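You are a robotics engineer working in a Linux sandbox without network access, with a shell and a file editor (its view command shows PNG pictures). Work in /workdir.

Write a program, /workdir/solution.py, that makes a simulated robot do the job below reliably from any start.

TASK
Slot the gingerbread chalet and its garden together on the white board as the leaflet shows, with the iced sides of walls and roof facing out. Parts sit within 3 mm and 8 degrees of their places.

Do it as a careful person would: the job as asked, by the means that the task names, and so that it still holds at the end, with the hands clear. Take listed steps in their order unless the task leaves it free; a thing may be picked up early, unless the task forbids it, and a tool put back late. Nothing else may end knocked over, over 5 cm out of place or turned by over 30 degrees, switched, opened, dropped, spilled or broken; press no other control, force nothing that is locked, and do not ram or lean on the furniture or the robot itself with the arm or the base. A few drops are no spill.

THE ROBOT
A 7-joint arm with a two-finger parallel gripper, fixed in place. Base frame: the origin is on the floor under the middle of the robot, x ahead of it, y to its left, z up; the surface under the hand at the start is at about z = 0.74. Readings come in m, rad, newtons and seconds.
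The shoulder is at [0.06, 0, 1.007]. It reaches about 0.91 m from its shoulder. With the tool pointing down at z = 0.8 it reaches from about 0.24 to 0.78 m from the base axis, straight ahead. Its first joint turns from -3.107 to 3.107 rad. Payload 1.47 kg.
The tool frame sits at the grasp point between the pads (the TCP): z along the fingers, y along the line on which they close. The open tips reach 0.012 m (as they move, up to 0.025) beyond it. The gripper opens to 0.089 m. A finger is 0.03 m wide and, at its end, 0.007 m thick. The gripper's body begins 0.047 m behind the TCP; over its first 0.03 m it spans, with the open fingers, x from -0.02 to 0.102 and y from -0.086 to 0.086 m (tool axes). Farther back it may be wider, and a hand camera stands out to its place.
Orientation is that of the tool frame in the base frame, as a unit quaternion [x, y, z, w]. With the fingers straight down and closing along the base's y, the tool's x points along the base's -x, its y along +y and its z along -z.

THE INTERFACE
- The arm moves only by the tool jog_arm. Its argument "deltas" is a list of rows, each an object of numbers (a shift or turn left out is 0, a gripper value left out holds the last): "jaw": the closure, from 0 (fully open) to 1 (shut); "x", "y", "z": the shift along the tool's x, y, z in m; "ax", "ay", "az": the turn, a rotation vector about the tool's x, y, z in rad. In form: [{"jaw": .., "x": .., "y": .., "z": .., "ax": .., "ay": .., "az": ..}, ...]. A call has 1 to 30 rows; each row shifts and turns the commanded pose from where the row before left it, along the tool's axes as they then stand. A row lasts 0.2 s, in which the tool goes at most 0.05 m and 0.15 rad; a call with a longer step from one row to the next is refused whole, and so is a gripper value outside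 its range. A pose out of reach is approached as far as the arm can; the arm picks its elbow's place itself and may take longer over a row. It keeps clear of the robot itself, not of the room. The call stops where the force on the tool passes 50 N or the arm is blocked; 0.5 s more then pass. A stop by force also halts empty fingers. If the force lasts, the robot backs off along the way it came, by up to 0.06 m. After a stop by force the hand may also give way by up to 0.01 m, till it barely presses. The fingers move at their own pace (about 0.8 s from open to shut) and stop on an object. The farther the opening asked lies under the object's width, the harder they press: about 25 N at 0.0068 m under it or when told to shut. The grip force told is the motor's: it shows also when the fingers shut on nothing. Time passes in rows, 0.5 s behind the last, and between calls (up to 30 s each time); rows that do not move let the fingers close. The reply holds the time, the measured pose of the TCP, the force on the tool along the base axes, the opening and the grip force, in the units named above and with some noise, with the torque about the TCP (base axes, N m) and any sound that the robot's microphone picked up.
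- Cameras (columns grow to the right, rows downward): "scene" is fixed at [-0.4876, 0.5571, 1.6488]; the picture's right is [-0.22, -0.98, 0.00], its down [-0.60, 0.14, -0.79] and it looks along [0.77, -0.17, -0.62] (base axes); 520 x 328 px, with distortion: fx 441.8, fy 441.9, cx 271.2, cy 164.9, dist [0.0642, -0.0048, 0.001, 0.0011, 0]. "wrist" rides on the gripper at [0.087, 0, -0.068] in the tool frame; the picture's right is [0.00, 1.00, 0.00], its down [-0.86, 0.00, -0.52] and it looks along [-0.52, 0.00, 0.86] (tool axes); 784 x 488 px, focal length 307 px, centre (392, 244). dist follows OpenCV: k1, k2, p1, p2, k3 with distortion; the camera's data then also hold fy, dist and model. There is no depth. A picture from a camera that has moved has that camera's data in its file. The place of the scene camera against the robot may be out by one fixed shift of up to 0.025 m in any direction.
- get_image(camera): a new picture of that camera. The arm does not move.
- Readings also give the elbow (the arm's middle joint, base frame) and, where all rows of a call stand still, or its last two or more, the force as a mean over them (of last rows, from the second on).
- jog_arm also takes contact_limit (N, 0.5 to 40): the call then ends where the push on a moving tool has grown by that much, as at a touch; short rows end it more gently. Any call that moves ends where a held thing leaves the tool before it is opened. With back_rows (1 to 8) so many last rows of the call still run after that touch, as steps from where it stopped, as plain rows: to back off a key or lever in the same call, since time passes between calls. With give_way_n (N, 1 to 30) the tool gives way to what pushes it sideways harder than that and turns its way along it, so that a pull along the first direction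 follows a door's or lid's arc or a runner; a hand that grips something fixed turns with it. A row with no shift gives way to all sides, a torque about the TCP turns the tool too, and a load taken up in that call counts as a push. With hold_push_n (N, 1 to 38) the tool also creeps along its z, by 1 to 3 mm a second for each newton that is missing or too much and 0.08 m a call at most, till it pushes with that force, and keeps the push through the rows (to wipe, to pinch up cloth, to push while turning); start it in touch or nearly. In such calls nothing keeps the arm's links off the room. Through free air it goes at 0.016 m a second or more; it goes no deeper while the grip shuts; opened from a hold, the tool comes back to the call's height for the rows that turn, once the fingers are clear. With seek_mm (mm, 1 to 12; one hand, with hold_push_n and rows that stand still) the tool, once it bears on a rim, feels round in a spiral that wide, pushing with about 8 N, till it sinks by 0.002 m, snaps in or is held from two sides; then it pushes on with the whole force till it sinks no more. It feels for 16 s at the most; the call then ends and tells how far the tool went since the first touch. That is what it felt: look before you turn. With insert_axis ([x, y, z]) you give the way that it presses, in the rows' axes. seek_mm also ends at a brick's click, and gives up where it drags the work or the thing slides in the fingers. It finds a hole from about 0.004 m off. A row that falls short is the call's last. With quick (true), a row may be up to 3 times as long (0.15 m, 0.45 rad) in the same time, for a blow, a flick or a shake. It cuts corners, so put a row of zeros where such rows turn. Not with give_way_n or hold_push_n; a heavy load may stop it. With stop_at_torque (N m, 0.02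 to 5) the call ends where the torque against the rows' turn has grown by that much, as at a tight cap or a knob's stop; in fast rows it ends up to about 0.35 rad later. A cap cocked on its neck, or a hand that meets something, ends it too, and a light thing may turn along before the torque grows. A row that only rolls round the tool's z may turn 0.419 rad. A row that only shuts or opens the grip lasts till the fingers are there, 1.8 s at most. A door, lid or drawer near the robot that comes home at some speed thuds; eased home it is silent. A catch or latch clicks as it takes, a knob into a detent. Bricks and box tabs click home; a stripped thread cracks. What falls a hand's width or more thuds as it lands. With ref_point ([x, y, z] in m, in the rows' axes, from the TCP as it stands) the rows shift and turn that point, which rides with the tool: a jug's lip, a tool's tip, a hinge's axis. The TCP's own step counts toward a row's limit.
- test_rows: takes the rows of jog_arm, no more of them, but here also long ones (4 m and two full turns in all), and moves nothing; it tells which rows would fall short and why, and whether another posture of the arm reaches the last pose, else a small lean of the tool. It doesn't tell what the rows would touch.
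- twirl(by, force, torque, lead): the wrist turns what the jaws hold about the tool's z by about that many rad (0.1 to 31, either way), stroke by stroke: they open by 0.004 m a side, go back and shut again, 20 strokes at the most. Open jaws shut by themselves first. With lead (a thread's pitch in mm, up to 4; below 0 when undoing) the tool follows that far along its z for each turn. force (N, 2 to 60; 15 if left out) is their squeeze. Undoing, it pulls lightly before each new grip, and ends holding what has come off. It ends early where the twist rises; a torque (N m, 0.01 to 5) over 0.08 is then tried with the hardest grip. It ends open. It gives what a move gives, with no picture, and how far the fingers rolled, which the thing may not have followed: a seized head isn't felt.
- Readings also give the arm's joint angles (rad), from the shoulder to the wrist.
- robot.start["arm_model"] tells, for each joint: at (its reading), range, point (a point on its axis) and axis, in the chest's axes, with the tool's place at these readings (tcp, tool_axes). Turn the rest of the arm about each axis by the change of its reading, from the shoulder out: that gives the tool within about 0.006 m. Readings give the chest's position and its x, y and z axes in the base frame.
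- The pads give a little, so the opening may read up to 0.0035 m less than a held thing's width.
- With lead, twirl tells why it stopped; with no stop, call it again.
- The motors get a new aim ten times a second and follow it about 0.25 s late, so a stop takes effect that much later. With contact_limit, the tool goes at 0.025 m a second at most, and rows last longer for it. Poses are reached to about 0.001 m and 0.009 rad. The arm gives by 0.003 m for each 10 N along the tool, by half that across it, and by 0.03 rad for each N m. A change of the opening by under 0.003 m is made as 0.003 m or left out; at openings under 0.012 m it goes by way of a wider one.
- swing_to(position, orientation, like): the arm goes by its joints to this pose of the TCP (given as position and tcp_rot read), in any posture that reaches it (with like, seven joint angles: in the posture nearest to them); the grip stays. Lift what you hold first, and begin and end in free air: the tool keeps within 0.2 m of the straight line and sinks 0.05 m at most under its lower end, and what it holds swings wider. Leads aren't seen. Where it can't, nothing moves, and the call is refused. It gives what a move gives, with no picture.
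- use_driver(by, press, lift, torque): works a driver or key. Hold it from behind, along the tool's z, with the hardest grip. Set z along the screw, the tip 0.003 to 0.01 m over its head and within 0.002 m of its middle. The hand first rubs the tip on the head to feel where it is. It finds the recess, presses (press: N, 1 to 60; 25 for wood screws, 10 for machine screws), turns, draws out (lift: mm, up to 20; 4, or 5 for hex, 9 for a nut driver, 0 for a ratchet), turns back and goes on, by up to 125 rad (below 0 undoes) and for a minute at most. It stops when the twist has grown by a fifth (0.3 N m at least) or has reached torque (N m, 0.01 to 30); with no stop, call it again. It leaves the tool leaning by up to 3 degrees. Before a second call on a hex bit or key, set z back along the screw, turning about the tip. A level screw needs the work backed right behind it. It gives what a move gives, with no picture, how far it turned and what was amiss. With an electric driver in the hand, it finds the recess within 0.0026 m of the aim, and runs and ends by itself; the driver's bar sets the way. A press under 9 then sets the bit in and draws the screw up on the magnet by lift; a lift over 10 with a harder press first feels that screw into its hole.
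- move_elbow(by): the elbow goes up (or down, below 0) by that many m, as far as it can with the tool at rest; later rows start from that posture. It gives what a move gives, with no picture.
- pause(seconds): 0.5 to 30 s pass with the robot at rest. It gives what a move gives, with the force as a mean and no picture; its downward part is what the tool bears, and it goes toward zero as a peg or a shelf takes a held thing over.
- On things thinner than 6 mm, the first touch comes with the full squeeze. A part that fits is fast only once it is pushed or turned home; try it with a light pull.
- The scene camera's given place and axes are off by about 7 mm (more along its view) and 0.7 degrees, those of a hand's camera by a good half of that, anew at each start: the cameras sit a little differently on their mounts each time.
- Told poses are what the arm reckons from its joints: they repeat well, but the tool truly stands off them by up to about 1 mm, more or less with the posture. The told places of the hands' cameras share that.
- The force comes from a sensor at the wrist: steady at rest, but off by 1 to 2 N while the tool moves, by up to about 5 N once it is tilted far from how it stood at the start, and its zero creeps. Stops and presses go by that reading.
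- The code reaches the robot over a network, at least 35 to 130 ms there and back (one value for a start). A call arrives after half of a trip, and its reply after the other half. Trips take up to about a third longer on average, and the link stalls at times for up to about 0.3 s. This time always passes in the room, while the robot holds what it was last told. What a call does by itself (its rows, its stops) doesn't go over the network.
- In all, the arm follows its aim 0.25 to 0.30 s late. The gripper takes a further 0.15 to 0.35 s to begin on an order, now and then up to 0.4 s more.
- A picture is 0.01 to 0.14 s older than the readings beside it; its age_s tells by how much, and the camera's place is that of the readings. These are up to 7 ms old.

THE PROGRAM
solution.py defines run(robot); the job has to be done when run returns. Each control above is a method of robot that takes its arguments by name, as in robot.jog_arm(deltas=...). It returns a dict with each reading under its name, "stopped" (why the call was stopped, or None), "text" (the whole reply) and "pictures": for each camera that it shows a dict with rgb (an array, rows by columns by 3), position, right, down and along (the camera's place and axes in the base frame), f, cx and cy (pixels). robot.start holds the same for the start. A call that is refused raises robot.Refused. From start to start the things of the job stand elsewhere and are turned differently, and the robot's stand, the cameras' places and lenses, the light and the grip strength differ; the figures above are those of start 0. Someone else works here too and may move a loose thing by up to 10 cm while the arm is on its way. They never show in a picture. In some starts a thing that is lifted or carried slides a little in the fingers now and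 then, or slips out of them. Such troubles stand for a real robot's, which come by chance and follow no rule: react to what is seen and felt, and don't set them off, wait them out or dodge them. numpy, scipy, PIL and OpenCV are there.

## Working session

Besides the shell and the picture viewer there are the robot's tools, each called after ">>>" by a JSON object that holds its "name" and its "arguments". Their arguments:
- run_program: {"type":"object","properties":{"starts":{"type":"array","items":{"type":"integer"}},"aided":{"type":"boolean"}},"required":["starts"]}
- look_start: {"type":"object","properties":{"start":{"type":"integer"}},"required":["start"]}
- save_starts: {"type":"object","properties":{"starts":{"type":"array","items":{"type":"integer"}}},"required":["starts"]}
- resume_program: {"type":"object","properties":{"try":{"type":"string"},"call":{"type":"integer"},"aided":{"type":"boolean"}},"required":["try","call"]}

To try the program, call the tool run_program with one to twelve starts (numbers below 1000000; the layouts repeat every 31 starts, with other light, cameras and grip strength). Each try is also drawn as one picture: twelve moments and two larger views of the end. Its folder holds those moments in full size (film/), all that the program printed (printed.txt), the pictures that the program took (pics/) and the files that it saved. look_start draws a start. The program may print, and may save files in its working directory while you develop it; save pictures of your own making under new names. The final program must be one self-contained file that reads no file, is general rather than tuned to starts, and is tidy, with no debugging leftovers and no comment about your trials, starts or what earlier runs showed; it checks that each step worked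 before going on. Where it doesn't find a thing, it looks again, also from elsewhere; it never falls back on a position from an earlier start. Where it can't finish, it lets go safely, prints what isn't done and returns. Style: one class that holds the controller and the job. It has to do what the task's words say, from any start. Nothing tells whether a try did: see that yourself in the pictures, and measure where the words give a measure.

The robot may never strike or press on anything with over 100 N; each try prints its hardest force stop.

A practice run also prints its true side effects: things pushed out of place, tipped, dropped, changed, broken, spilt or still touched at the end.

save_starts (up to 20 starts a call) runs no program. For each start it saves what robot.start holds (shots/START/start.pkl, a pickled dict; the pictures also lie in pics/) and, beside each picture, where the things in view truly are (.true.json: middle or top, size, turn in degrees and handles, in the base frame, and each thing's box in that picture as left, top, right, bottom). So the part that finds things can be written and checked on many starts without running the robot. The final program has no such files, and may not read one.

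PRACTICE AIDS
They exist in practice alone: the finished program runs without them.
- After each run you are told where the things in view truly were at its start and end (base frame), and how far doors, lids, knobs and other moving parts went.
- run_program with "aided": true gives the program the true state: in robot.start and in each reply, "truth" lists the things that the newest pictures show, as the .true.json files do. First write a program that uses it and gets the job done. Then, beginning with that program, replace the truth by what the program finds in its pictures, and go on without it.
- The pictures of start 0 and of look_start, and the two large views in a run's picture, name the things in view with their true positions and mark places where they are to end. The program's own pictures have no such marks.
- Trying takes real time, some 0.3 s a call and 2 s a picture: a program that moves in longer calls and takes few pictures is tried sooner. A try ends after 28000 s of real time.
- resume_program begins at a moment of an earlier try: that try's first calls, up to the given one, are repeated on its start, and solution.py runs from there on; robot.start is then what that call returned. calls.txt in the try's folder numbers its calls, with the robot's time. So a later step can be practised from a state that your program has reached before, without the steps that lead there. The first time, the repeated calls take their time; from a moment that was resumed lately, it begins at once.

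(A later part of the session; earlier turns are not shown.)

```bash
cd /workdir && cat src/40_job.py
```

```text
    # ------------------------------------------------------------------ handling

    def clasp(self, part, width):
        """Closes on a part just hard enough to carry it, since all the parts are soft.

        Fingers that are held up well short of the opening asked press hard, so they first only line the part up.
        They land a little differently each time, so they then try again, or make do, rather than ask for more."""
        way, flat = HANDLING[part.kind], part.kind in ICED + FIRS
        pinch, firm, fair, patience = ((0.7 * MM, 1.5, 1.3, 3) if flat and width > 2 * way.width else
                                       (way.pinch, 2.6, 1.9, 9) if flat else (way.pinch, 1.9, 1.3, 4))
        weak, least = 0, 0.75 * min(way.width, width)
        self.set_jaw(width - 0.3 * MM)
        self.set_jaw(width + 2 * ROOM)
        for _ in range(32):
            self.set_jaw(width - pinch)
            self.log('clasp', self.opening * 1000, self.squeeze, self.force)  #DEV
            if self.squeeze > 7:
                width += 0.2 * MM
            elif self.squeeze > (firm if weak < patience else fair):
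                return
            elif self.squeeze < 0.55 and width > way.width + MM:
                width -= 0.5 * MM
            else:
                weak += 1
                width -= 0.3 * MM * (weak > patience)
            self.set_jaw(width + 2 * ROOM)
            if width < least:
                break
        part.base, part.seat = None, None
        raise Astray(part)

    def check_hold(self):
        if self.held is not None and (self.squeeze < 0.8 or self.reply["stopped"]):
            self.rest()
            self.log('hold?', self.opening * 1000, self.squeeze)  #DEV
            if self.squeeze < 0.8:
                raise Trouble(f"the {self.held.kind} slipped out of the fingers")

    def overlap(self, part, M, axis):
        """How far the hand at this pose has to go along the axis to be past the part."""
        return (cloud([part]) @ axis).max() - (hand_corners(M, self.opening) @ axis).min()

    def pick(self, take):
        """Takes a part after measuring it from above and again from close by."""
        part, axis = take.part, take.axis
        goal = part.pose @ inv(take.grip)
        self.mind_posture()
        self.set_jaw(take.width + 2 * ROOM)
        over = self.overlap(part, goal, axis) + 0.02
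        over, out = (max(over, SLANT), SLANT) if axis[2] < 0.95 else (over, 0.018)
        self.travel(shifted(goal, axis * over))
        views = []
        for close in (False, True):
            views.append(self.look())
            if not self.track(part, views if part.kind in SMALL else views[-1:]) and (close or axis[2] > 0.95):
                raise Astray(part)
            self.log('  pick', self.versus(part))  #DEV
            goal = part.pose @ inv(take.grip)
            self.descend(shifted(goal, axis * 3 * MM) if close else within_reach(shifted(goal, axis * over)), part)
        if self.creep(goal, -axis, 1.5) > 0.5 * MM:
            self.move(shifted(self.aim, axis * 1.5 * MM))
        self.clasp(part, take.width)
        self.grip = squared(inv(self.tool) @ part.pose, part.kind)
        self.origin = thing_of(part.kind, part.pose, part.base, part.base and inv(part.base.pose) @ part.pose)
        if part.kind in LONG and not self.fallen(part):
            self.vacant.append(part.pose)
        self.held, self.held_width, part.base, part.seat = part, take.width, None, None
        if not self.move(within_reach(shifted(self.aim, axis * out)), step=0.004, limit=5):
            self.check_hold()
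            raise Trouble(f"the {part.kind} does not come free")
        self.check_hold()

    def insert(self, plan):
        """Feels the held part into its seat, shifted or turned a little each time that it stays on the rim."""
        part, way = self.held, HANDLING[self.held.kind]

        def above(height):
            return lifted(frame, height) @ plan.turn @ inv(self.grip)

        def measure(first=False, touched=False):
            self.check_hold()
            view = self.look()
            self.measure_grip(view, first, touched)
            found = self.measure_seat(view, part.kind, plan.base, plan.seat)
            self.log('  held', self.versus(part), 'board', self.versus(plan.base), 'to go', untwist(inv(found @ plan.turn) @ part.pose) * 1000)  #DEV
            return found

        frame, rim = plan.base.pose @ plan.seat, way.entry
        self.travel(above(rim + 0.025))
        frame = measure(first=True)
        self.descend(above(rim + 0.018))
        grip = self.grip
        for nudge in NUDGES:
            frame = measure(touched=nudge.any())
            axis, across = frame[:3, 2], self.tool[:3, 1]
            frame = shifted(frame, nudge[:2] @ [np.cross(axis, across), across]) @ pose(R=rot(0, 0, nudge[2]))
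            self.descend(above(rim + 0.004))
            self.creep(above(plan.short - 2.5 * MM), -axis, *((1.0, 2 * MM) if part.kind in SMALL else (1.6, 3.5 * MM)))
            reckoned, frame = part.pose, measure(touched=True)
            height = max((inv(frame) @ M)[2, 3] for M in (reckoned, part.pose))
            self.log('  DOWN', part.kind, nudge * 1000, height * 1000, 'short', plan.short * 1000)  #DEV
            if height < max(way.guided, plan.short + 0.7 * MM):
                return axis
            rim = min(way.entry, height + 0.003)
            self.move(shifted(self.aim, axis * (rim + 0.008 - height)), step=0.004)
            if norm(rotvec(inv(grip) @ self.grip)) > 0.2:
                break
        raise Trouble(f"the {part.kind} does not go in")

    def release(self, axis, room=7 * MM):
        """Opens the fingers by so much and draws them back; a plank first slides down between them."""
        part, width = self.held, max(self.held_width, self.opening)
        for play in (1.5 * MM, room)[part.kind != "plank":]:
            self.set_jaw(width + play)
        self.held = None
        self.move(within_reach(shifted(self.aim, axis * max(0.05, self.overlap(part, self.tool, axis) + 0.012))),
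                  step=0.01, settle=1)

    def press(self, part, frame, rub=None):
        """Pushes a part down its seat with the closed fingertips; returns how high it felt in the end.

        While it stays high they rub it across in steps of this shift, which rights a part that is cocked."""
        self.set_jaw(0.0)
        way, axis = HANDLING[part.kind], frame[:3, 2]
        top = lifted(frame, part.shape.points[:, 2].max() + tip_length(0.0))
        goals = [top @ pose(R=downward(turn) @ rot(0, pitch, 0)) for turn in (0, PI) for pitch in (0, -0.2, 0.2)]
        goal = min(goals, key=lambda M: strain(M) + norm(rotvec(inv(self.tool) @ M)))
        start, end = shifted(goal, axis * (max(way.guided, way.short) + 7 * MM)), shifted(goal, -axis * 4.5 * MM)
        self.travel(shifted(start, axis * 0.02))
        self.descend(shifted(start, axis * 0.02))
        self.rest()
        free = self.force
        self.descend(start)
        felt = self.creep(end, -axis, 2.5) - 4.5 * MM
        for _ in range(12):
            if felt < 1.5 * MM or rub is None or norm(self.force - free) > 5:
                break
            self.move(shifted(self.aim, rub))
            end = shifted(end, rub)
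            felt = self.creep(end, -axis, 1.0, free=free) - 4.5 * MM
        self.log('  PRESSED', felt * 1000)  #DEV
        self.move(within_reach(shifted(self.aim, axis * 0.04)), step=0.01, settle=1)
        return felt

    def secure(self, part):
        """Checks that a part which was let go is down in its seat, and presses it down if in doubt.

        Off its middle a plank may merely tip under the fingers, so only a press on the middle counts."""
        view = self.look()
        frame = self.measure_seat(view, part.kind, part.base, part.seat)
        if self.sits(part, frame, [view], 0.72, 1.8 * MM):
            return
        height, uphill = self.press(part, frame), np.copysign(MM, frame[2, 1]) * frame[:3, 1]
        for side in (1, -1, 1):
            if height < 1.5 * MM:
                break
            if part.kind in LONG:
                self.press(part, frame, side * uphill)
            height = self.press(part, frame)
        if -4 * MM < height < 1.5 * MM:
            return
        part.base, part.seat, part.pose = None, None, lifted(frame, max(height, 0.0))
        if height < 0 or part.kind in SMALL or part.kind in LONG:
            raise Astray(part)
        raise Trouble(f"the {part.kind} sticks above its seat")

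    def place(self, plan):
        """Puts the held part on its seat; it stays in the hand if the board or rack has to be found again.

        Over a whole fir the fingers open past the prongs of its lower half, which would wedge between their tips."""
        part = self.held
        try:
            axis = self.insert(plan)
        except Astray:
            self.reconsider(plan.base)
            axis = self.insert(plan)
        self.release(axis, (15 if part.kind == "white_fir" and plan.base is self.board else 7) * MM)
        part.pose = plan.base.pose @ plan.seat @ plan.turn
        if part.kind in SMALL and plan.base is not self.board:
            self.relocate(part)
        else:
            part.base, part.seat = plan.base, plan.seat @ plan.turn
            self.secure(part)

    def set_down(self, M):
        """Lowers the held part onto the table at this pose and lets it go."""
        part, goal = self.held, M @ inv(self.grip)
        self.travel(goal)
        self.descend(shifted(goal, UP * 0.02))
        self.creep(shifted(goal, -UP * 3 * MM), -UP, 0.5)
        self.release(-goal[:3, 2] if part.kind in LONG else UP)
        part.pose = M

    def put_back(self):
        """Returns the held part to its slot, or lays it on a free spot if it was loose or did not go back before."""
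        part, origin = self.held, self.origin
        if origin.base is not None:
            slot = Record(base=origin.base, seat=origin.seat, turn=np.eye(4), short=0.0)
            origin.base = None if part.kind in RESTS else origin.base
            return self.place(slot)
        lying = resting(part.kind, np.eye(3) if part.kind in LONG else origin.pose[:3, :3]).pose
        places = [origin.pose] + [spot @ lying for spot in self.spots(part)] * int(part.kind in RESTS)
        self.set_down(min(places, key=lambda M: self.room_to_lay(part, M, [M @ inv(self.grip)], self.opening)))

    def drag(self, part):
        """Slides a lying part, with the closed fingertips on its top, to where it is easier to take."""
        shift = self.plan_drag(part)
        self.log('DRAG', shift)  #DEV
        if shift is None:
            return False
        self.mind_posture()
        self.set_jaw(0.0)
        for measured in (False, True):
            touch = self.fingering(part, shift)
            if touch is None:
                raise Trouble(f"the {part.kind} is out of reach")
            self.travel(lifted(touch, -SLANT))
            self.descend(lifted(touch, -SLANT))
            if not measured and not self.track(part, [self.look()]):
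                raise Astray(part)
        self.descend(lifted(shifted(touch, UP * 4 * MM), -6 * MM))
        self.descend(shifted(touch, UP * 5 * MM))
        count = int(np.ceil(norm(shift) / 0.02))
        for _ in range(count):
            self.creep(shifted(self.aim, UP * -14 * MM), -UP, 2.5)
            self.move(shifted(self.aim, shift / count), step=0.005)
            part.pose = shifted(part.pose, shift / count)
            if not self.move(shifted(self.aim, UP * 2 * MM)):
                break
        self.move(within_reach(shifted(self.aim, UP * 0.01)), step=0.005)
        self.set_jaw(0.012)
        self.move(within_reach(shifted(self.aim, UP * 0.04)), step=0.02)
        self.relocate(part)
        return True

    def stop_over(self, part, anyway=False):
        """Lifts a part out to a free spot, where it can be taken properly."""
        plan = self.plan_stopover(part, anyway)
        self.log('STOPOVER', plan and (plan[0].cost, plan[0].crowding, plan[0].width, plan[0].axis, plan[1][:3, 3]))  #DEV
        if plan:
            self.pick(plan[0])
            self.set_down(plan[1])
            self.relocate(part)
        return plan is not None

    def turn_over(self, plank):
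        """Lays a plank that is face down on a free spot, face up."""
        plan = self.plan_turnover(plank) if plank.face_down else None
        self.log('TURNOVER', plan and (plan[0].cost, plan[0].crowding, plan[1][:3, 3]))  #DEV
        if plan:
            take, spot = plan
            path = turning_path(spot)
            self.pick(take)
            self.travel(path[0])
            self.descend(shifted(path[0], UP * 0.01))
            self.move(*path, step=0.005, turn=0.04, limit=8)
            self.release(UP)
            plank.pose = spot
            self.relocate(plank)
        return plan is not None

    def park(self, part):
        """Stands a loose part in a free slot of a rack."""
        plan = self.plan_parking(part)
        if plan:
            self.carry(plan)
        return plan is not None

    def push_home(self, part):
        """Presses on a plank or beam that lies loose but almost in its seat."""
        for place in self.open_seats(part.kind):
            if norm((inv(self.board.pose @ place) @ part.pose)[:3, 3]) < 0.012 and not part.face_down:
                part.base, part.seat, part.pose = self.board, place, self.board.pose @ place
                self.mend(part)
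                return True
        return False

    def move_aside(self, part):
        return (part.kind in SMALL and self.park(part)) or self.stop_over(part, anyway=True)

    # ------------------------------------------------------------------ the job

    def steps_left(self):
        """The steps of the leaflet that are not done, each with its seats that are still empty."""
        for name, kind, seats in STEPS:
            taken = [t.seat[:3, 3] for t in self.things if t.kind == kind and t.base and t.base is self.board]
            empty = [place for place in seats if all(norm(place[:3, 3] - other) > MM for other in taken)]
            if empty:
                yield Record(name=name, kind=kind, seats=empty)

    def open_seats(self, kind):
        """The seats that parts of this kind are to fill next."""
        return next((step.seats for step in self.steps_left() if step.kind == kind), [])

    def fallen(self, part):
        """Whether a big part is neither in a rack nor flat and face up on the table."""
        if part.kind in LONG:
            return part.face_down or part.pose[2, 3] > self.table + 3 * MM
        return part.base is None and part.kind not in SMALL

    def carry(self, plan):
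        self.log('PLAN', plan.take.part.kind, plan.cost, plan.short * 1000, untwist(plan.take.grip), plan.base.kind)  #DEV
        self.pick(plan.take)
        self.place(plan)

    def advance(self, kind):
        """Puts a part of this kind on its seat, or makes way for that; a fallen part comes first."""
        parts = [t for t in self.things if t.kind == kind and t.base is not self.board]
        if self.lost_house() or not parts:
            self.sweep()
            if self.lost_house() or not any(t.kind == kind and t.base is not self.board for t in self.things):
                raise Lost("board" if self.lost_house() else kind)
            return
        if kind == "plank" and any(self.park(small) for place in self.open_seats(kind)
                                   for small in self.small_ones_by(thing_of(kind, self.board.pose @ place), 0.035)):
            return
        parts = [part for part in parts if self.fallen(part)] or parts
        plan = cheapest(self.plan_onward(part) for part in parts
                        if self.fallen(part) or not self.small_ones_by(part, 3 * MM))
        remedies = [(remedy, small) for part in parts if not self.fallen(part)
                    for small in self.small_ones_by(part, 0.04) for remedy in (self.park, self.stop_over)]
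        for part in parts:
            flat = kind in LONG and not self.fallen(part)
            ways = (self.drag, self.stop_over) if flat else (self.turn_over, self.stop_over, self.drag)
            remedies += [(remedy, part) for remedy in ways if part.base is None]
        if plan is None:
            remedies = [(self.push_home, part) for part in parts if kind in LONG] + remedies
            remedies += [(self.move_aside, other) for part in parts for other in self.neighbours(part)]
        if (plan is None or plan.cost > 11) and any(remedy(part) for remedy, part in remedies):
            return
        if plan is None:
            raise Astray(parts[0])
        self.carry(plan)

    def recover(self, trouble):
        """Empties the hand after a step that went wrong and looks for what is no longer where it was."""
        print(trouble)
        self.log('TROUBLE', trouble)  #DEV
        self.rest()
        part = self.held
        if part is not None and self.squeeze > 0.8:
            self.put_back()
            for doubtful in () if isinstance(trouble, Astray) else self.inspect():
                self.mend(doubtful)
        elif part is not None:
            self.held = None
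            self.back_off()
            self.relocate(part)
        else:
            self.back_off()
        if isinstance(trouble, Astray):
            self.reconsider(trouble.thing)

    def back_off(self):
        """Draws the empty fingers back along themselves, and shuts them far enough to leave the camera a free view."""
        if self.tool[2, 3] < self.table + 0.2:
            self.move(within_reach(self.aim @ pose(-0.04 * UP)), step=0.01)
        self.move(within_reach(shifted(self.aim, UP * max(0.0, self.safe_height(self.aim) - self.aim[2, 3]))))
        self.set_jaw(0.012)

    def persist(self, action, finished):
        """Repeats an action until the work is finished, recovering from what goes wrong; False if it never is."""
        troubles, trouble = 0, None
        for _ in range(20):
            try:
                if trouble is not None:
                    self.recover(trouble)
                trouble = None
                self.checkpoint()  #DEV
                if finished():
                    return True
                action()
            except (Trouble, self.robot.Refused) as raised:
                troubles, trouble = troubles + (4 if isinstance(raised, Lost) else 1), raised
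                if troubles > 6:
                    print(trouble)
                    break
        return False

    def next_step(self):
        return next((step.name for step in self.steps_left()), None)

    def assemble(self):
        """Takes the steps in their order, going back to one that came undone; True once all are done."""
        for _ in range(3 * len(STEPS)):
            step = next(self.steps_left(), None)
            if step is None or not self.persist(lambda: self.advance(step.kind), lambda: self.next_step() != step.name):
                break
        return self.next_step() is None

    def inspect(self):
        """Looks at the chalet from all sides; returns the parts that do not show in their seats.

        The icing of the roof has edges enough to pass for a chimney, so that has to show its colours too."""
        views = self.close_views(apply(self.board.pose, [0, -0.01, 0.04]))
        self.track(self.board, views)

        def shows(part):
            self.log('  share', part.kind, colour_share(part, views, without(self.things, [part])))  #DEV
            return (self.sits(part, self.board.pose @ part.seat, views, 0.55, 3.5 * MM)
                    and (part.kind != "chimney" or colour_share(part, views, without(self.things, [part])) > 0.47))

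        return [part for part in self.group(self.board)[:-1] if part.kind not in ICED and not shows(part)]

    def mend(self, part):
        """Sees to a part that did not show in its seat.

        The roof may pass for the chimney from above, and half a fir for both by touch; these get a second look."""
        self.set_jaw(0.012)
        self.look_at(middle(part), 0.17, PI, 0.0)
        self.secure(part)
        if part.kind in ("chimney", "white_fir") and any(doubtful is part for doubtful in self.inspect()):
            part.base, part.seat = None, None
            raise Astray(part)

    def finish(self):
        """Checks the finished work and mends it; True if all is well in the end."""
        doubtful = []
        if not self.persist(lambda: doubtful.append(self.inspect()), lambda: bool(doubtful)):
            return False
        parts = doubtful[0]
        return self.persist(lambda: self.mend(parts.pop()), lambda: not parts) and self.assemble()

    def let_go(self):
        """Lays down what is still held and lifts the hand clear."""
        with contextlib.suppress(Trouble, self.robot.Refused):
            if self.held is not None:
                self.put_back()
        with contextlib.suppress(Trouble, self.robot.Refused):
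            if self.held is not None and self.squeeze > 0.8:
                self.creep(shifted(self.aim, UP * (self.table - self.aim[2, 3])), -UP, 1.0)
                self.release(UP)
            self.back_off()

    def build(self):
        self.take_posture()
        self.set_jaw(0.012)
        done = self.persist(self.survey, lambda: self.surveyed) and self.assemble() and self.finish()
        self.let_go()
        print("done" if done else "not done: " + (", ".join(step.name for step in self.steps_left()) or "final check"))

    def checkpoint(self):  #DEV
        __import__('pickle').dump({k: v for k, v in vars(self).items() if k not in ('robot', 'reply')}, open(f'state{self.reply["t"]:07.1f}.pkl', 'wb'))  #DEV


def run(robot):
    ChaletBuilder(robot).build()
```

```bash
cd /workdir && cat src/07_kit.py
```

```text
def handling(carrier, width, pinch, height, depths, spins, entry, guided, slides=(0,), short=0.0):
    """How a part is gripped and fitted, from millimetres.

    The fingers close to pinch under its width, reach one of the depths below the given height and may
    slide along it.  It looks the same in so many spins.  It meets its carrier at entry above its seat,
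    stands by itself from guided above it on, and may be let go short of it if the fingers have no room."""
    return Record(carrier=carrier, width=width * MM, pinch=pinch * MM, point=UP * height * MM,
                  depths=np.array(depths) * MM, spins=spins, entry=entry * MM, guided=guided * MM,
                  slides=np.array(slides) * MM, short=short * MM)


HANDLING = dict(wall=handling("board", 8, 0.8, 52, (22, 13), 2, 9, 4.5),
                gable=handling("wall", 8, 0.8, 92, (33, 27), 2, 52, 20),
                plank=handling("gable", 30.7, 2.0, 8, (6.5,), 2, 9, 4.5, (0, -8, 8, -16, 16), 7),
                beam=handling("gable", 18, 1.7, 13, (6,), 2, 9, 4.5, (0, -8, 8, -16, 16), 3),
                chimney=handling("beam", 21, 1.15, 27, (14, 9), 4, 9, 4.5, (0, -8, 8)),
                red_fir=handling("board", 6, 1.05, 64, (35, 28), 2, 9, 4.5),
                white_fir=handling("red_fir", 6, 1.05, 64, (13,), 2, 64, 25, short=16),
                toadstool=handling("board", 26, 1.6, 21.5, (11,), 24, 9, 4.5, (0, -8, 8)))
SMALL = dict(chimney=np.radians(86), toadstool=np.radians(73))
ICED, LONG, FIRS = ("wall", "gable"), ("plank", "beam"), ("red_fir", "white_fir")
FIR_RESTS = [(PI / 2, 0, 0), (0, 0, 0), (0, np.radians(105.6), 0)]
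RESTS = {"plank": [(0, 0, 0)], "beam": [(0, 0, 0)], "white_fir": FIR_RESTS, "red_fir": FIR_RESTS + [(0, 0.464, 0)],
         **{kind: [(0, 0, 0), (0, tilt, 0), (PI, 0, 0)] for kind, tilt in SMALL.items()}}
LEANS = np.radians([0, 15, -15, 29, -29, 48, -48, 4, -4, 8, -8, 21, -21, 38, -38])
CELL, BRANCHES, ROOF = 2 * MM, 39 * MM, 50 * MM
TURNING, COCKED = np.radians(55), np.radians(25)
DOTS = np.array([(-21, 0, 5), (21, 0, 5)]) * MM
HOLES = dict(plank=[-GABLE_Y, GABLE_Y], beam=[0.0])
PAD_CORNER = np.array([-13, 0, 23.2]) * MM
KIT = ["wall_rack", "fir_rack", "plank", "plank", "plank", "plank", "beam", "chimney", "toadstool"]
LEAST_MERIT = dict(board=0.27, wall_rack=0.33, fir_rack=0.33, wall=0.2, gable=0.2, plank=0.2, beam=0.4, chimney=0.3,
                   red_fir=0.3, white_fir=0.3, toadstool=0.3)


def seat(x, y, z, yaw=0.0, slope=0.0):
    return pose(np.array([x, y, z]) * MM, rot(0, slope, 0) @ rot(0, 0, yaw))


STEPS = [("side walls", "wall", [seat(s * WALL_X, HOUSE_Y, 0, s * PI / 2) for s in (-1, 1)]),
         ("gables", "gable", [seat(0, HOUSE_Y - GABLE_Y, 0), seat(0, HOUSE_Y + GABLE_Y, 0, PI)]),
         *[(f"{row} roof planks", "plank", [seat(s * x, HOUSE_Y, z, PI / 2, s * PITCH) for s in (-1, 1)])
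           for row, (x, z) in zip(("lower", "upper"), PEGS)],
         ("ridge beam", "beam", [seat(0, HOUSE_Y, RIDGE_Z, PI / 2)]),
         ("chimney", "chimney", [seat(0, HOUSE_Y, RIDGE_Z + 13)]),
         ("red-dotted fir halves", "red_fir", [seat(s * 97, -62, 0) for s in (-1, 1)]),
         ("white-dotted fir halves", "white_fir", [seat(s * 97, -62, 0, PI / 2) for s in (-1, 1)]),
         ("toadstool", "toadstool", [seat(36, -72, 0)])]
PARKING = [seat(0, y, 0) for y in (-67.5, 22.5, 67.5)]
NUDGES = np.array([(0, 0, 0), (1, 0, 0), (-1, 0, 0), (0, 0.9, 0), (0, -0.9, 0), (0, 0, 1), (0, 0, -1), (2, 0, 0),
                   (-2, 0, 0)]) * [MM, MM, 0.011]


def middle(thing):
    return apply(thing.pose, thing.shape.middle)


def cloud(things):
    return np.vstack([apply(t.pose, t.shape.points) for t in things] + [np.zeros((0, 3))])


def same(one, other):
    """Whether two sightings are of one thing."""
    return one.kind == other.kind and norm(middle(one) - middle(other)) < 7 * MM


def ends_agree(kind, fit):
    """Whether the edges across a long thing fit too; those along it would do so wherever it had slid lengthwise."""
    return fit.crosswise >= (1.25 - fit.support if kind in RACKS else 0.55 if kind in LONG else 0.0)


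def lifted(M, height):
    """The pose moved along its own z."""
    return M @ pose(UP * height)


def spins(kind):
    count = HANDLING[kind].spins
    return [rot(0, 0, 2 * PI * k / count) for k in range(count)]


def new_group(kind):
    """A thing with all that it holds at the outset; the thing itself comes last."""
    root = thing_of(kind, np.eye(4))
    return [thing_of(part, seat(*at), root, seat(*at)) for part, *at in RACKS.get(kind, [])] + [root]


def layouts(group):
    """The ways in which a group may be met on the table, each a list of things in a level frame."""
    root = group[-1]
    return [moved(group, resting(root.kind, rot(turn)).pose @ inv(root.pose))
            for turn in RESTS.get(root.kind, [(0, 0, 0)])[:2]]


def beyond(outline, point):
    """How far a point lies outside an outline, seen from above; below zero inside it."""
    return -cv2.pointPolygonTest(outline, (float(point[0]), float(point[1])), True)


def outline_gap(thing, points):
    """How near the points come to the thing, seen from above."""
    outline = cv2.convexHull(cloud([thing])[:, :2].astype(np.float32))
    near = points[norm(level(points - middle(thing))) < thing.shape.radius + 0.05][::3]
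    return min((beyond(outline, point) for point in near), default=0.05)


def slot_darkness(board, view):
    """How much darker than their surroundings the board's slots look at this pose."""
    slots = np.array([(s * x, y + dy, -1) for s in (-1, 1) for x, y, reach in ((WALL_X, HOUSE_Y, 18), (97, -62, 0))
                      for dy in (-reach, 0, reach)]) * MM
    shade = [np.log(pixels(view.smooth, project(view, apply(board, slots + offset))[0], 1) + 5)
             for offset in ([0, 0, 0], [0.016, 0.008, 0])]
    return np.mean(shade[1] - shade[0])


def icing_on(part, side, views, others):
    """On how many samples a face of a wall, gable or plank is seen, and whether it is piped with icing."""
    u, v = (w.ravel() for w in np.meshgrid(np.arange(-30, 30.1, 1.5), np.arange(-13.5, 13.6, 1.3)))
    if part.kind == "plank":
        points, normal, contrast = np.c_[u, v, np.full(u.size, 8.3)], UP, 2.5
    else:
        points, normal, contrast = np.c_[u, np.full(u.size, side * 4.3), 30 + 1.15 * v], np.array([0, side, 0]), 1.8
    points, best = apply(part.pose, points * MM), (0, False)
    for view in views:
        facing = unit(view.camera[:3, 3] - points) @ part.pose[:3, :3] @ normal > 0.25
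        shown = facing & in_sight(view, points, [part] + others)
        if shown.sum() > best[0]:
            blue = pixels(view.smooth, project(view, points[shown])[0], 2) + 8
            best = (int(shown.sum()), np.percentile(blue, 93) > contrast * np.percentile(blue, 25))
            icing_on.last = np.percentile(blue, 93) / np.percentile(blue, 25)  #DEV
    return best


def iced_side(part, views, others):
    """The side of a wall's or gable's y on which its icing is, or 0 if the views don't tell."""
    (count, iced), side = max((icing_on(part, side, views, others), side) for side in (-1, 1))
    return 0 if count < 680 else side if iced else -side


def upward(part):
    """The way in which a part is lifted: square to the face of a plank or beam, else straight up."""
    return part.pose[:3, 2] if part.kind in LONG else UP


def branch_grips(fir):
    """The ways to take a lying fir by the tips of its middle branches; best are those that can stand it up."""
    for spin, side, slant in itertools.product(spins(fir.kind), (-1, 1), np.radians([30, 38, 46, 54, 62, 75, 90])):
        R = rot(-slant, 0, 0) @ downward(-side * PI / 2)
        corner = np.array([0, -2.3, np.interp(slant, np.radians([30, 62, 75, 90]), [21, 25.5, 29, 46])]) * MM
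        M = fir.pose @ pose(R=spin) @ pose(corner - R @ [-side * 15.2 * MM, 0, tip_length(BRANCHES)], R)
        if M[2, 2] < -0.45:
            yield 1 + 6 * (slant - 0.8) ** 2 if slant < 1.2 else 8, M, BRANCHES


def face_grips(fir):
    """The ways to take a fir that stands, on its foot or on its side; best are those that can stand it upright."""
    width = HANDLING[fir.kind].width
    for spin, pitch, bite in itertools.product(spins(fir.kind), np.radians(np.arange(-150, 151, 10)), (2, -5)):
        R = fir.pose[:3, :3] @ spin @ downward(0) @ rot(0, pitch, 0)
        if abs(R[2, 1]) < 0.25 and R[2, 2] < -0.5:
            M = pose(apply(fir.pose, UP * 28 * MM) + (bite * MM - tip_length(width)) * R[:, 2], R)
            yield 3 * (1 + R[2, 2]) + (bite < 0) + (pitch ** 2 if abs(pitch) < 1.1 else 8), M, width


def outline_grips(fir):
    """The ways to lift a lying fir by the tips of a pair of branches or by its foot and its top, askew if need be."""
    points, foot = cloud([fir]), -9 * (fir.kind == "red_fir")
    pairs = [[(-x, 0, z), (x, 0, z)] for x, z in FIR_SIDE[1:6:2]] + [[(x, 0, foot), (x, 0, 64)] for x in (-6, 6)]
    holds = [(0, s * MM) for s in (0, 5, -5, 10, -10)]
    holds += [(s * np.radians(pitch), s * 15.2 * MM) for pitch in (15, 30, 45, 55) for s in (1, -1)]
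    for ends, side, share, (pitch, slide) in itertools.product(apply(fir.pose, np.array(pairs) * MM), (-1, 1),
                                                               (1, 0.5, 0), holds):
        line = side * unit(ends[1] - ends[0])
        askew = abs(line[2]) * (1 - share)
        if abs(line[2]) < 0.6 and (share == 1 or askew > 0.05):
            y = unit(line * [1, 1, share])
            down = unit(y[2] * y - UP)
            R = np.c_[np.cross(y, down), y, down] @ rot(0, pitch, 0)
            tips = ends.mean(0) + (np.ptp(ends @ down) / 2 + 2.3 * MM) * down + slide * R[:, 0]
            along, across, beyond_tips = ((points - tips) @ R).T
            across = across[(abs(along) < 17 * MM) & (beyond_tips < MM)]
            width = np.ptp(across)
            if width < np.ptp(ends @ y) + 6 * MM * askew + MM:
                M = pose(tips + (across.min() + width / 2) * y - tip_length(width) * R[:, 2], R)
                yield 8 + abs(width - 0.045) / 0.01 + 2 * pitch ** 2 + abs(slide) / 0.015 + 5 * askew, M, width


def grips(part):
    """The ways to take a part so that it can be fitted, each as cost, tool pose and width.

    From overhead the camera would not see the toadstool's peg."""
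    way = HANDLING[part.kind]
    point, tip = apply(part.pose, way.point), tip_length(way.width)
    for spin, pitch in itertools.product(spins(part.kind), np.radians(np.arange(-70, 71, 10))):
        R = part.pose[:3, :3] @ spin @ downward(0) @ rot(0, pitch, 0)
        x, y, z = upward(part) @ R
        if abs(y) > 0.2 or R[2, 2] > -0.45 or (abs(pitch) > 0.4 and part.kind not in SMALL):
            continue
        for (rank, depth), slide in itertools.product(enumerate(way.depths), way.slides):
            bite = (depth - slide * x - 15.5 * MM * abs(x)) / -z
            if bite > 4 * MM or (bite > 0 and part.kind not in SMALL):
                cost = 3 * pitch ** 2 + 2 * abs(pitch) + 3 * (1 + z) + 10 * y ** 2
                cost += 0.3 * rank + abs(slide) / 0.025 + 8 * (part.kind == "toadstool" and pitch > 0.1)
                yield cost, pose(point + (bite - tip) * R[:, 2] - slide * R[:, 0], R), way.width


def long_grips(part):
    """The ways to lift a plank or beam, square to one of its faces or else with a hand that is more upright."""
    size, depth = np.ptp(part.shape.points, axis=0), HANDLING[part.kind].depths[0]
    pitches = np.radians([0, 25, -25, 40, -40, 55, -55])
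    for roll, spin, pitch in itertools.product((0, 1, -1), spins(part.kind), pitches):
        width, height = size[1:][::-1 if roll else 1]
        face = part.pose @ pose(part.shape.middle, rot(roll * PI / 2, 0, 0) @ spin) @ pose(UP * (height / 2 - depth))
        R = downward(0) @ rot(0, pitch, 0)
        steepness = -face[2, :3] @ R[:, 2]
        if steepness > (max(face[2, 2] + 0.05, 0.7) if pitch or roll and face[2, 2] < 0.7 else 0.45):
            corner = R @ [-15.5 * MM * np.sign(pitch), 0, tip_length(width)]
            for slide, rise in itertools.product(np.arange(-48, 49, 12) * MM, (0, 2)):
                cost = (slide / 0.025) ** 2 + 2 * rise + 3 * abs(pitch) + 4 * abs(roll) + 6 * (1 - steepness)
                yield cost, face @ pose([slide, 0, rise * MM] - corner, R), width


def rough_grips(part):
    """The ways to lift a loose part at all, each as cost, tool pose and width."""
    points = cloud([part])
    if part.kind in FIRS:
        yield from itertools.chain(face_grips(part), branch_grips(part), outline_grips(part))
    elif part.kind in LONG:
        yield from long_grips(part)
    if part.kind not in SMALL:
        return
    lying = abs(part.pose[2, 2]) < 0.7
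    pitches = np.radians([0, 15, -15, 25, 40, 55])
    for heading, pitch, (rise, slide) in itertools.product(np.arange(36) * PI / 18, pitches,
                                                           ((0, 0), (4, 0), (2, -7), (2, 7))):
        R = downward(heading) @ rot(0, pitch, 0)
        across = (points - middle(part)) @ R[:, 1]
        width = np.ptp(across)
        tips = middle(part) + (across.min() + width / 2) * R[:, 1] + 0.011 * R[:, 2] + slide * MM * R[:, 0]
        tips[2] = max(tips[2], points[:, 2].min() + (1.8 + 15.5 * abs(R[2, 0])) * MM) + rise * MM
        askew = (R[:, 1] @ part.pose[:3, 2 if lying else 0]) ** 2
        cost = 2 * pitch ** 2 + rise / 4 + abs(slide) / 7 + 1.5 * askew * lying + 12 * askew * (1 - askew)
        yield cost, pose(tips - tip_length(width) * R[:, 2], R), width


def laying(take):
    """The pose over a free spot in which a part is let go, and the one in which it then stays.

    A fir is stood up if the grip allows, or else falls flat; so does a plank or beam that is tipped off its edge."""
    kind, R = take.part.kind, take.part.pose[:3, :3]
    if kind in LONG and abs(take.grip[2, 1]) > 0.5:
        return shifted(resting(kind, rot(-0.8 * take.grip[2, 1], 0, 0)).pose, UP * 4 * MM), resting(kind).pose
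    if kind in LONG or (kind in FIRS and take.width < BRANCHES + MM and take.grip[2, 2] < -0.45):
        R = np.eye(3)
    elif kind in FIRS:
        axis, slope = np.copysign(1, R[2, 1]) * unit(np.cross(R[:, 1], UP)), np.arccos(min(abs(R[2, 1]), 1.0))
        return [resting(kind, rot(axis * turn) @ R).pose for turn in (max(0.0, slope - 1.1), slope)]
    elif R[2, 2] < -0.5:
        R = rot(R @ take.grip[1, :3]) @ R
    return resting(kind, R).pose, resting(kind, R).pose


def steep(take):
    """Whether a small part would be seen so much from the side that its distance is hard to tell."""
    return take.part.kind in SMALL and take.grip[2, 2] > -0.9


def turning_grips(plank):
    """The ways to take a plank, leaning far over and with a corner of the pads, so that it can be turned over."""
    for spin in spins("plank"):
        R = spin @ downward(PI) @ rot(0, TURNING, 0)
        yield 0.0, plank.pose @ pose(spin @ [-0.025, 0, 0.0046] - R @ PAD_CORNER, R), HANDLING["plank"].width


def turning_path(spot):
    """Tool poses that stand such a plank on its far end, past upright, and let it pivot in the pads until it lies."""
    slopes, pitches = np.linspace(PI - 2 * TURNING, 0.2, 6), np.linspace(-TURNING, -0.43, 6)
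    return [spot @ pose(np.array([0.09 * np.cos(slope) - 0.065, 0, 0.09 * np.sin(slope) + 0.004]) - R @ PAD_CORNER, R)
            for slope, pitch in zip(slopes, pitches) for R in [downward(PI) @ rot(0, pitch, 0)]]


def squared(grip, kind):
    """A part's pose in the hand once the pads have lined it up."""
    normal = max((grip[:3, :3] @ spin[:, 1] for spin in spins(kind)), key=lambda n: n[1])
    if normal[1] < 0.97:
        return grip
    R = rot(np.cross(normal, [0, 1, 0])) @ grip[:3, :3]
    point = HANDLING[kind].point
    return pose(apply(grip, point) * [1, 0, 1] - R @ point, R)
```

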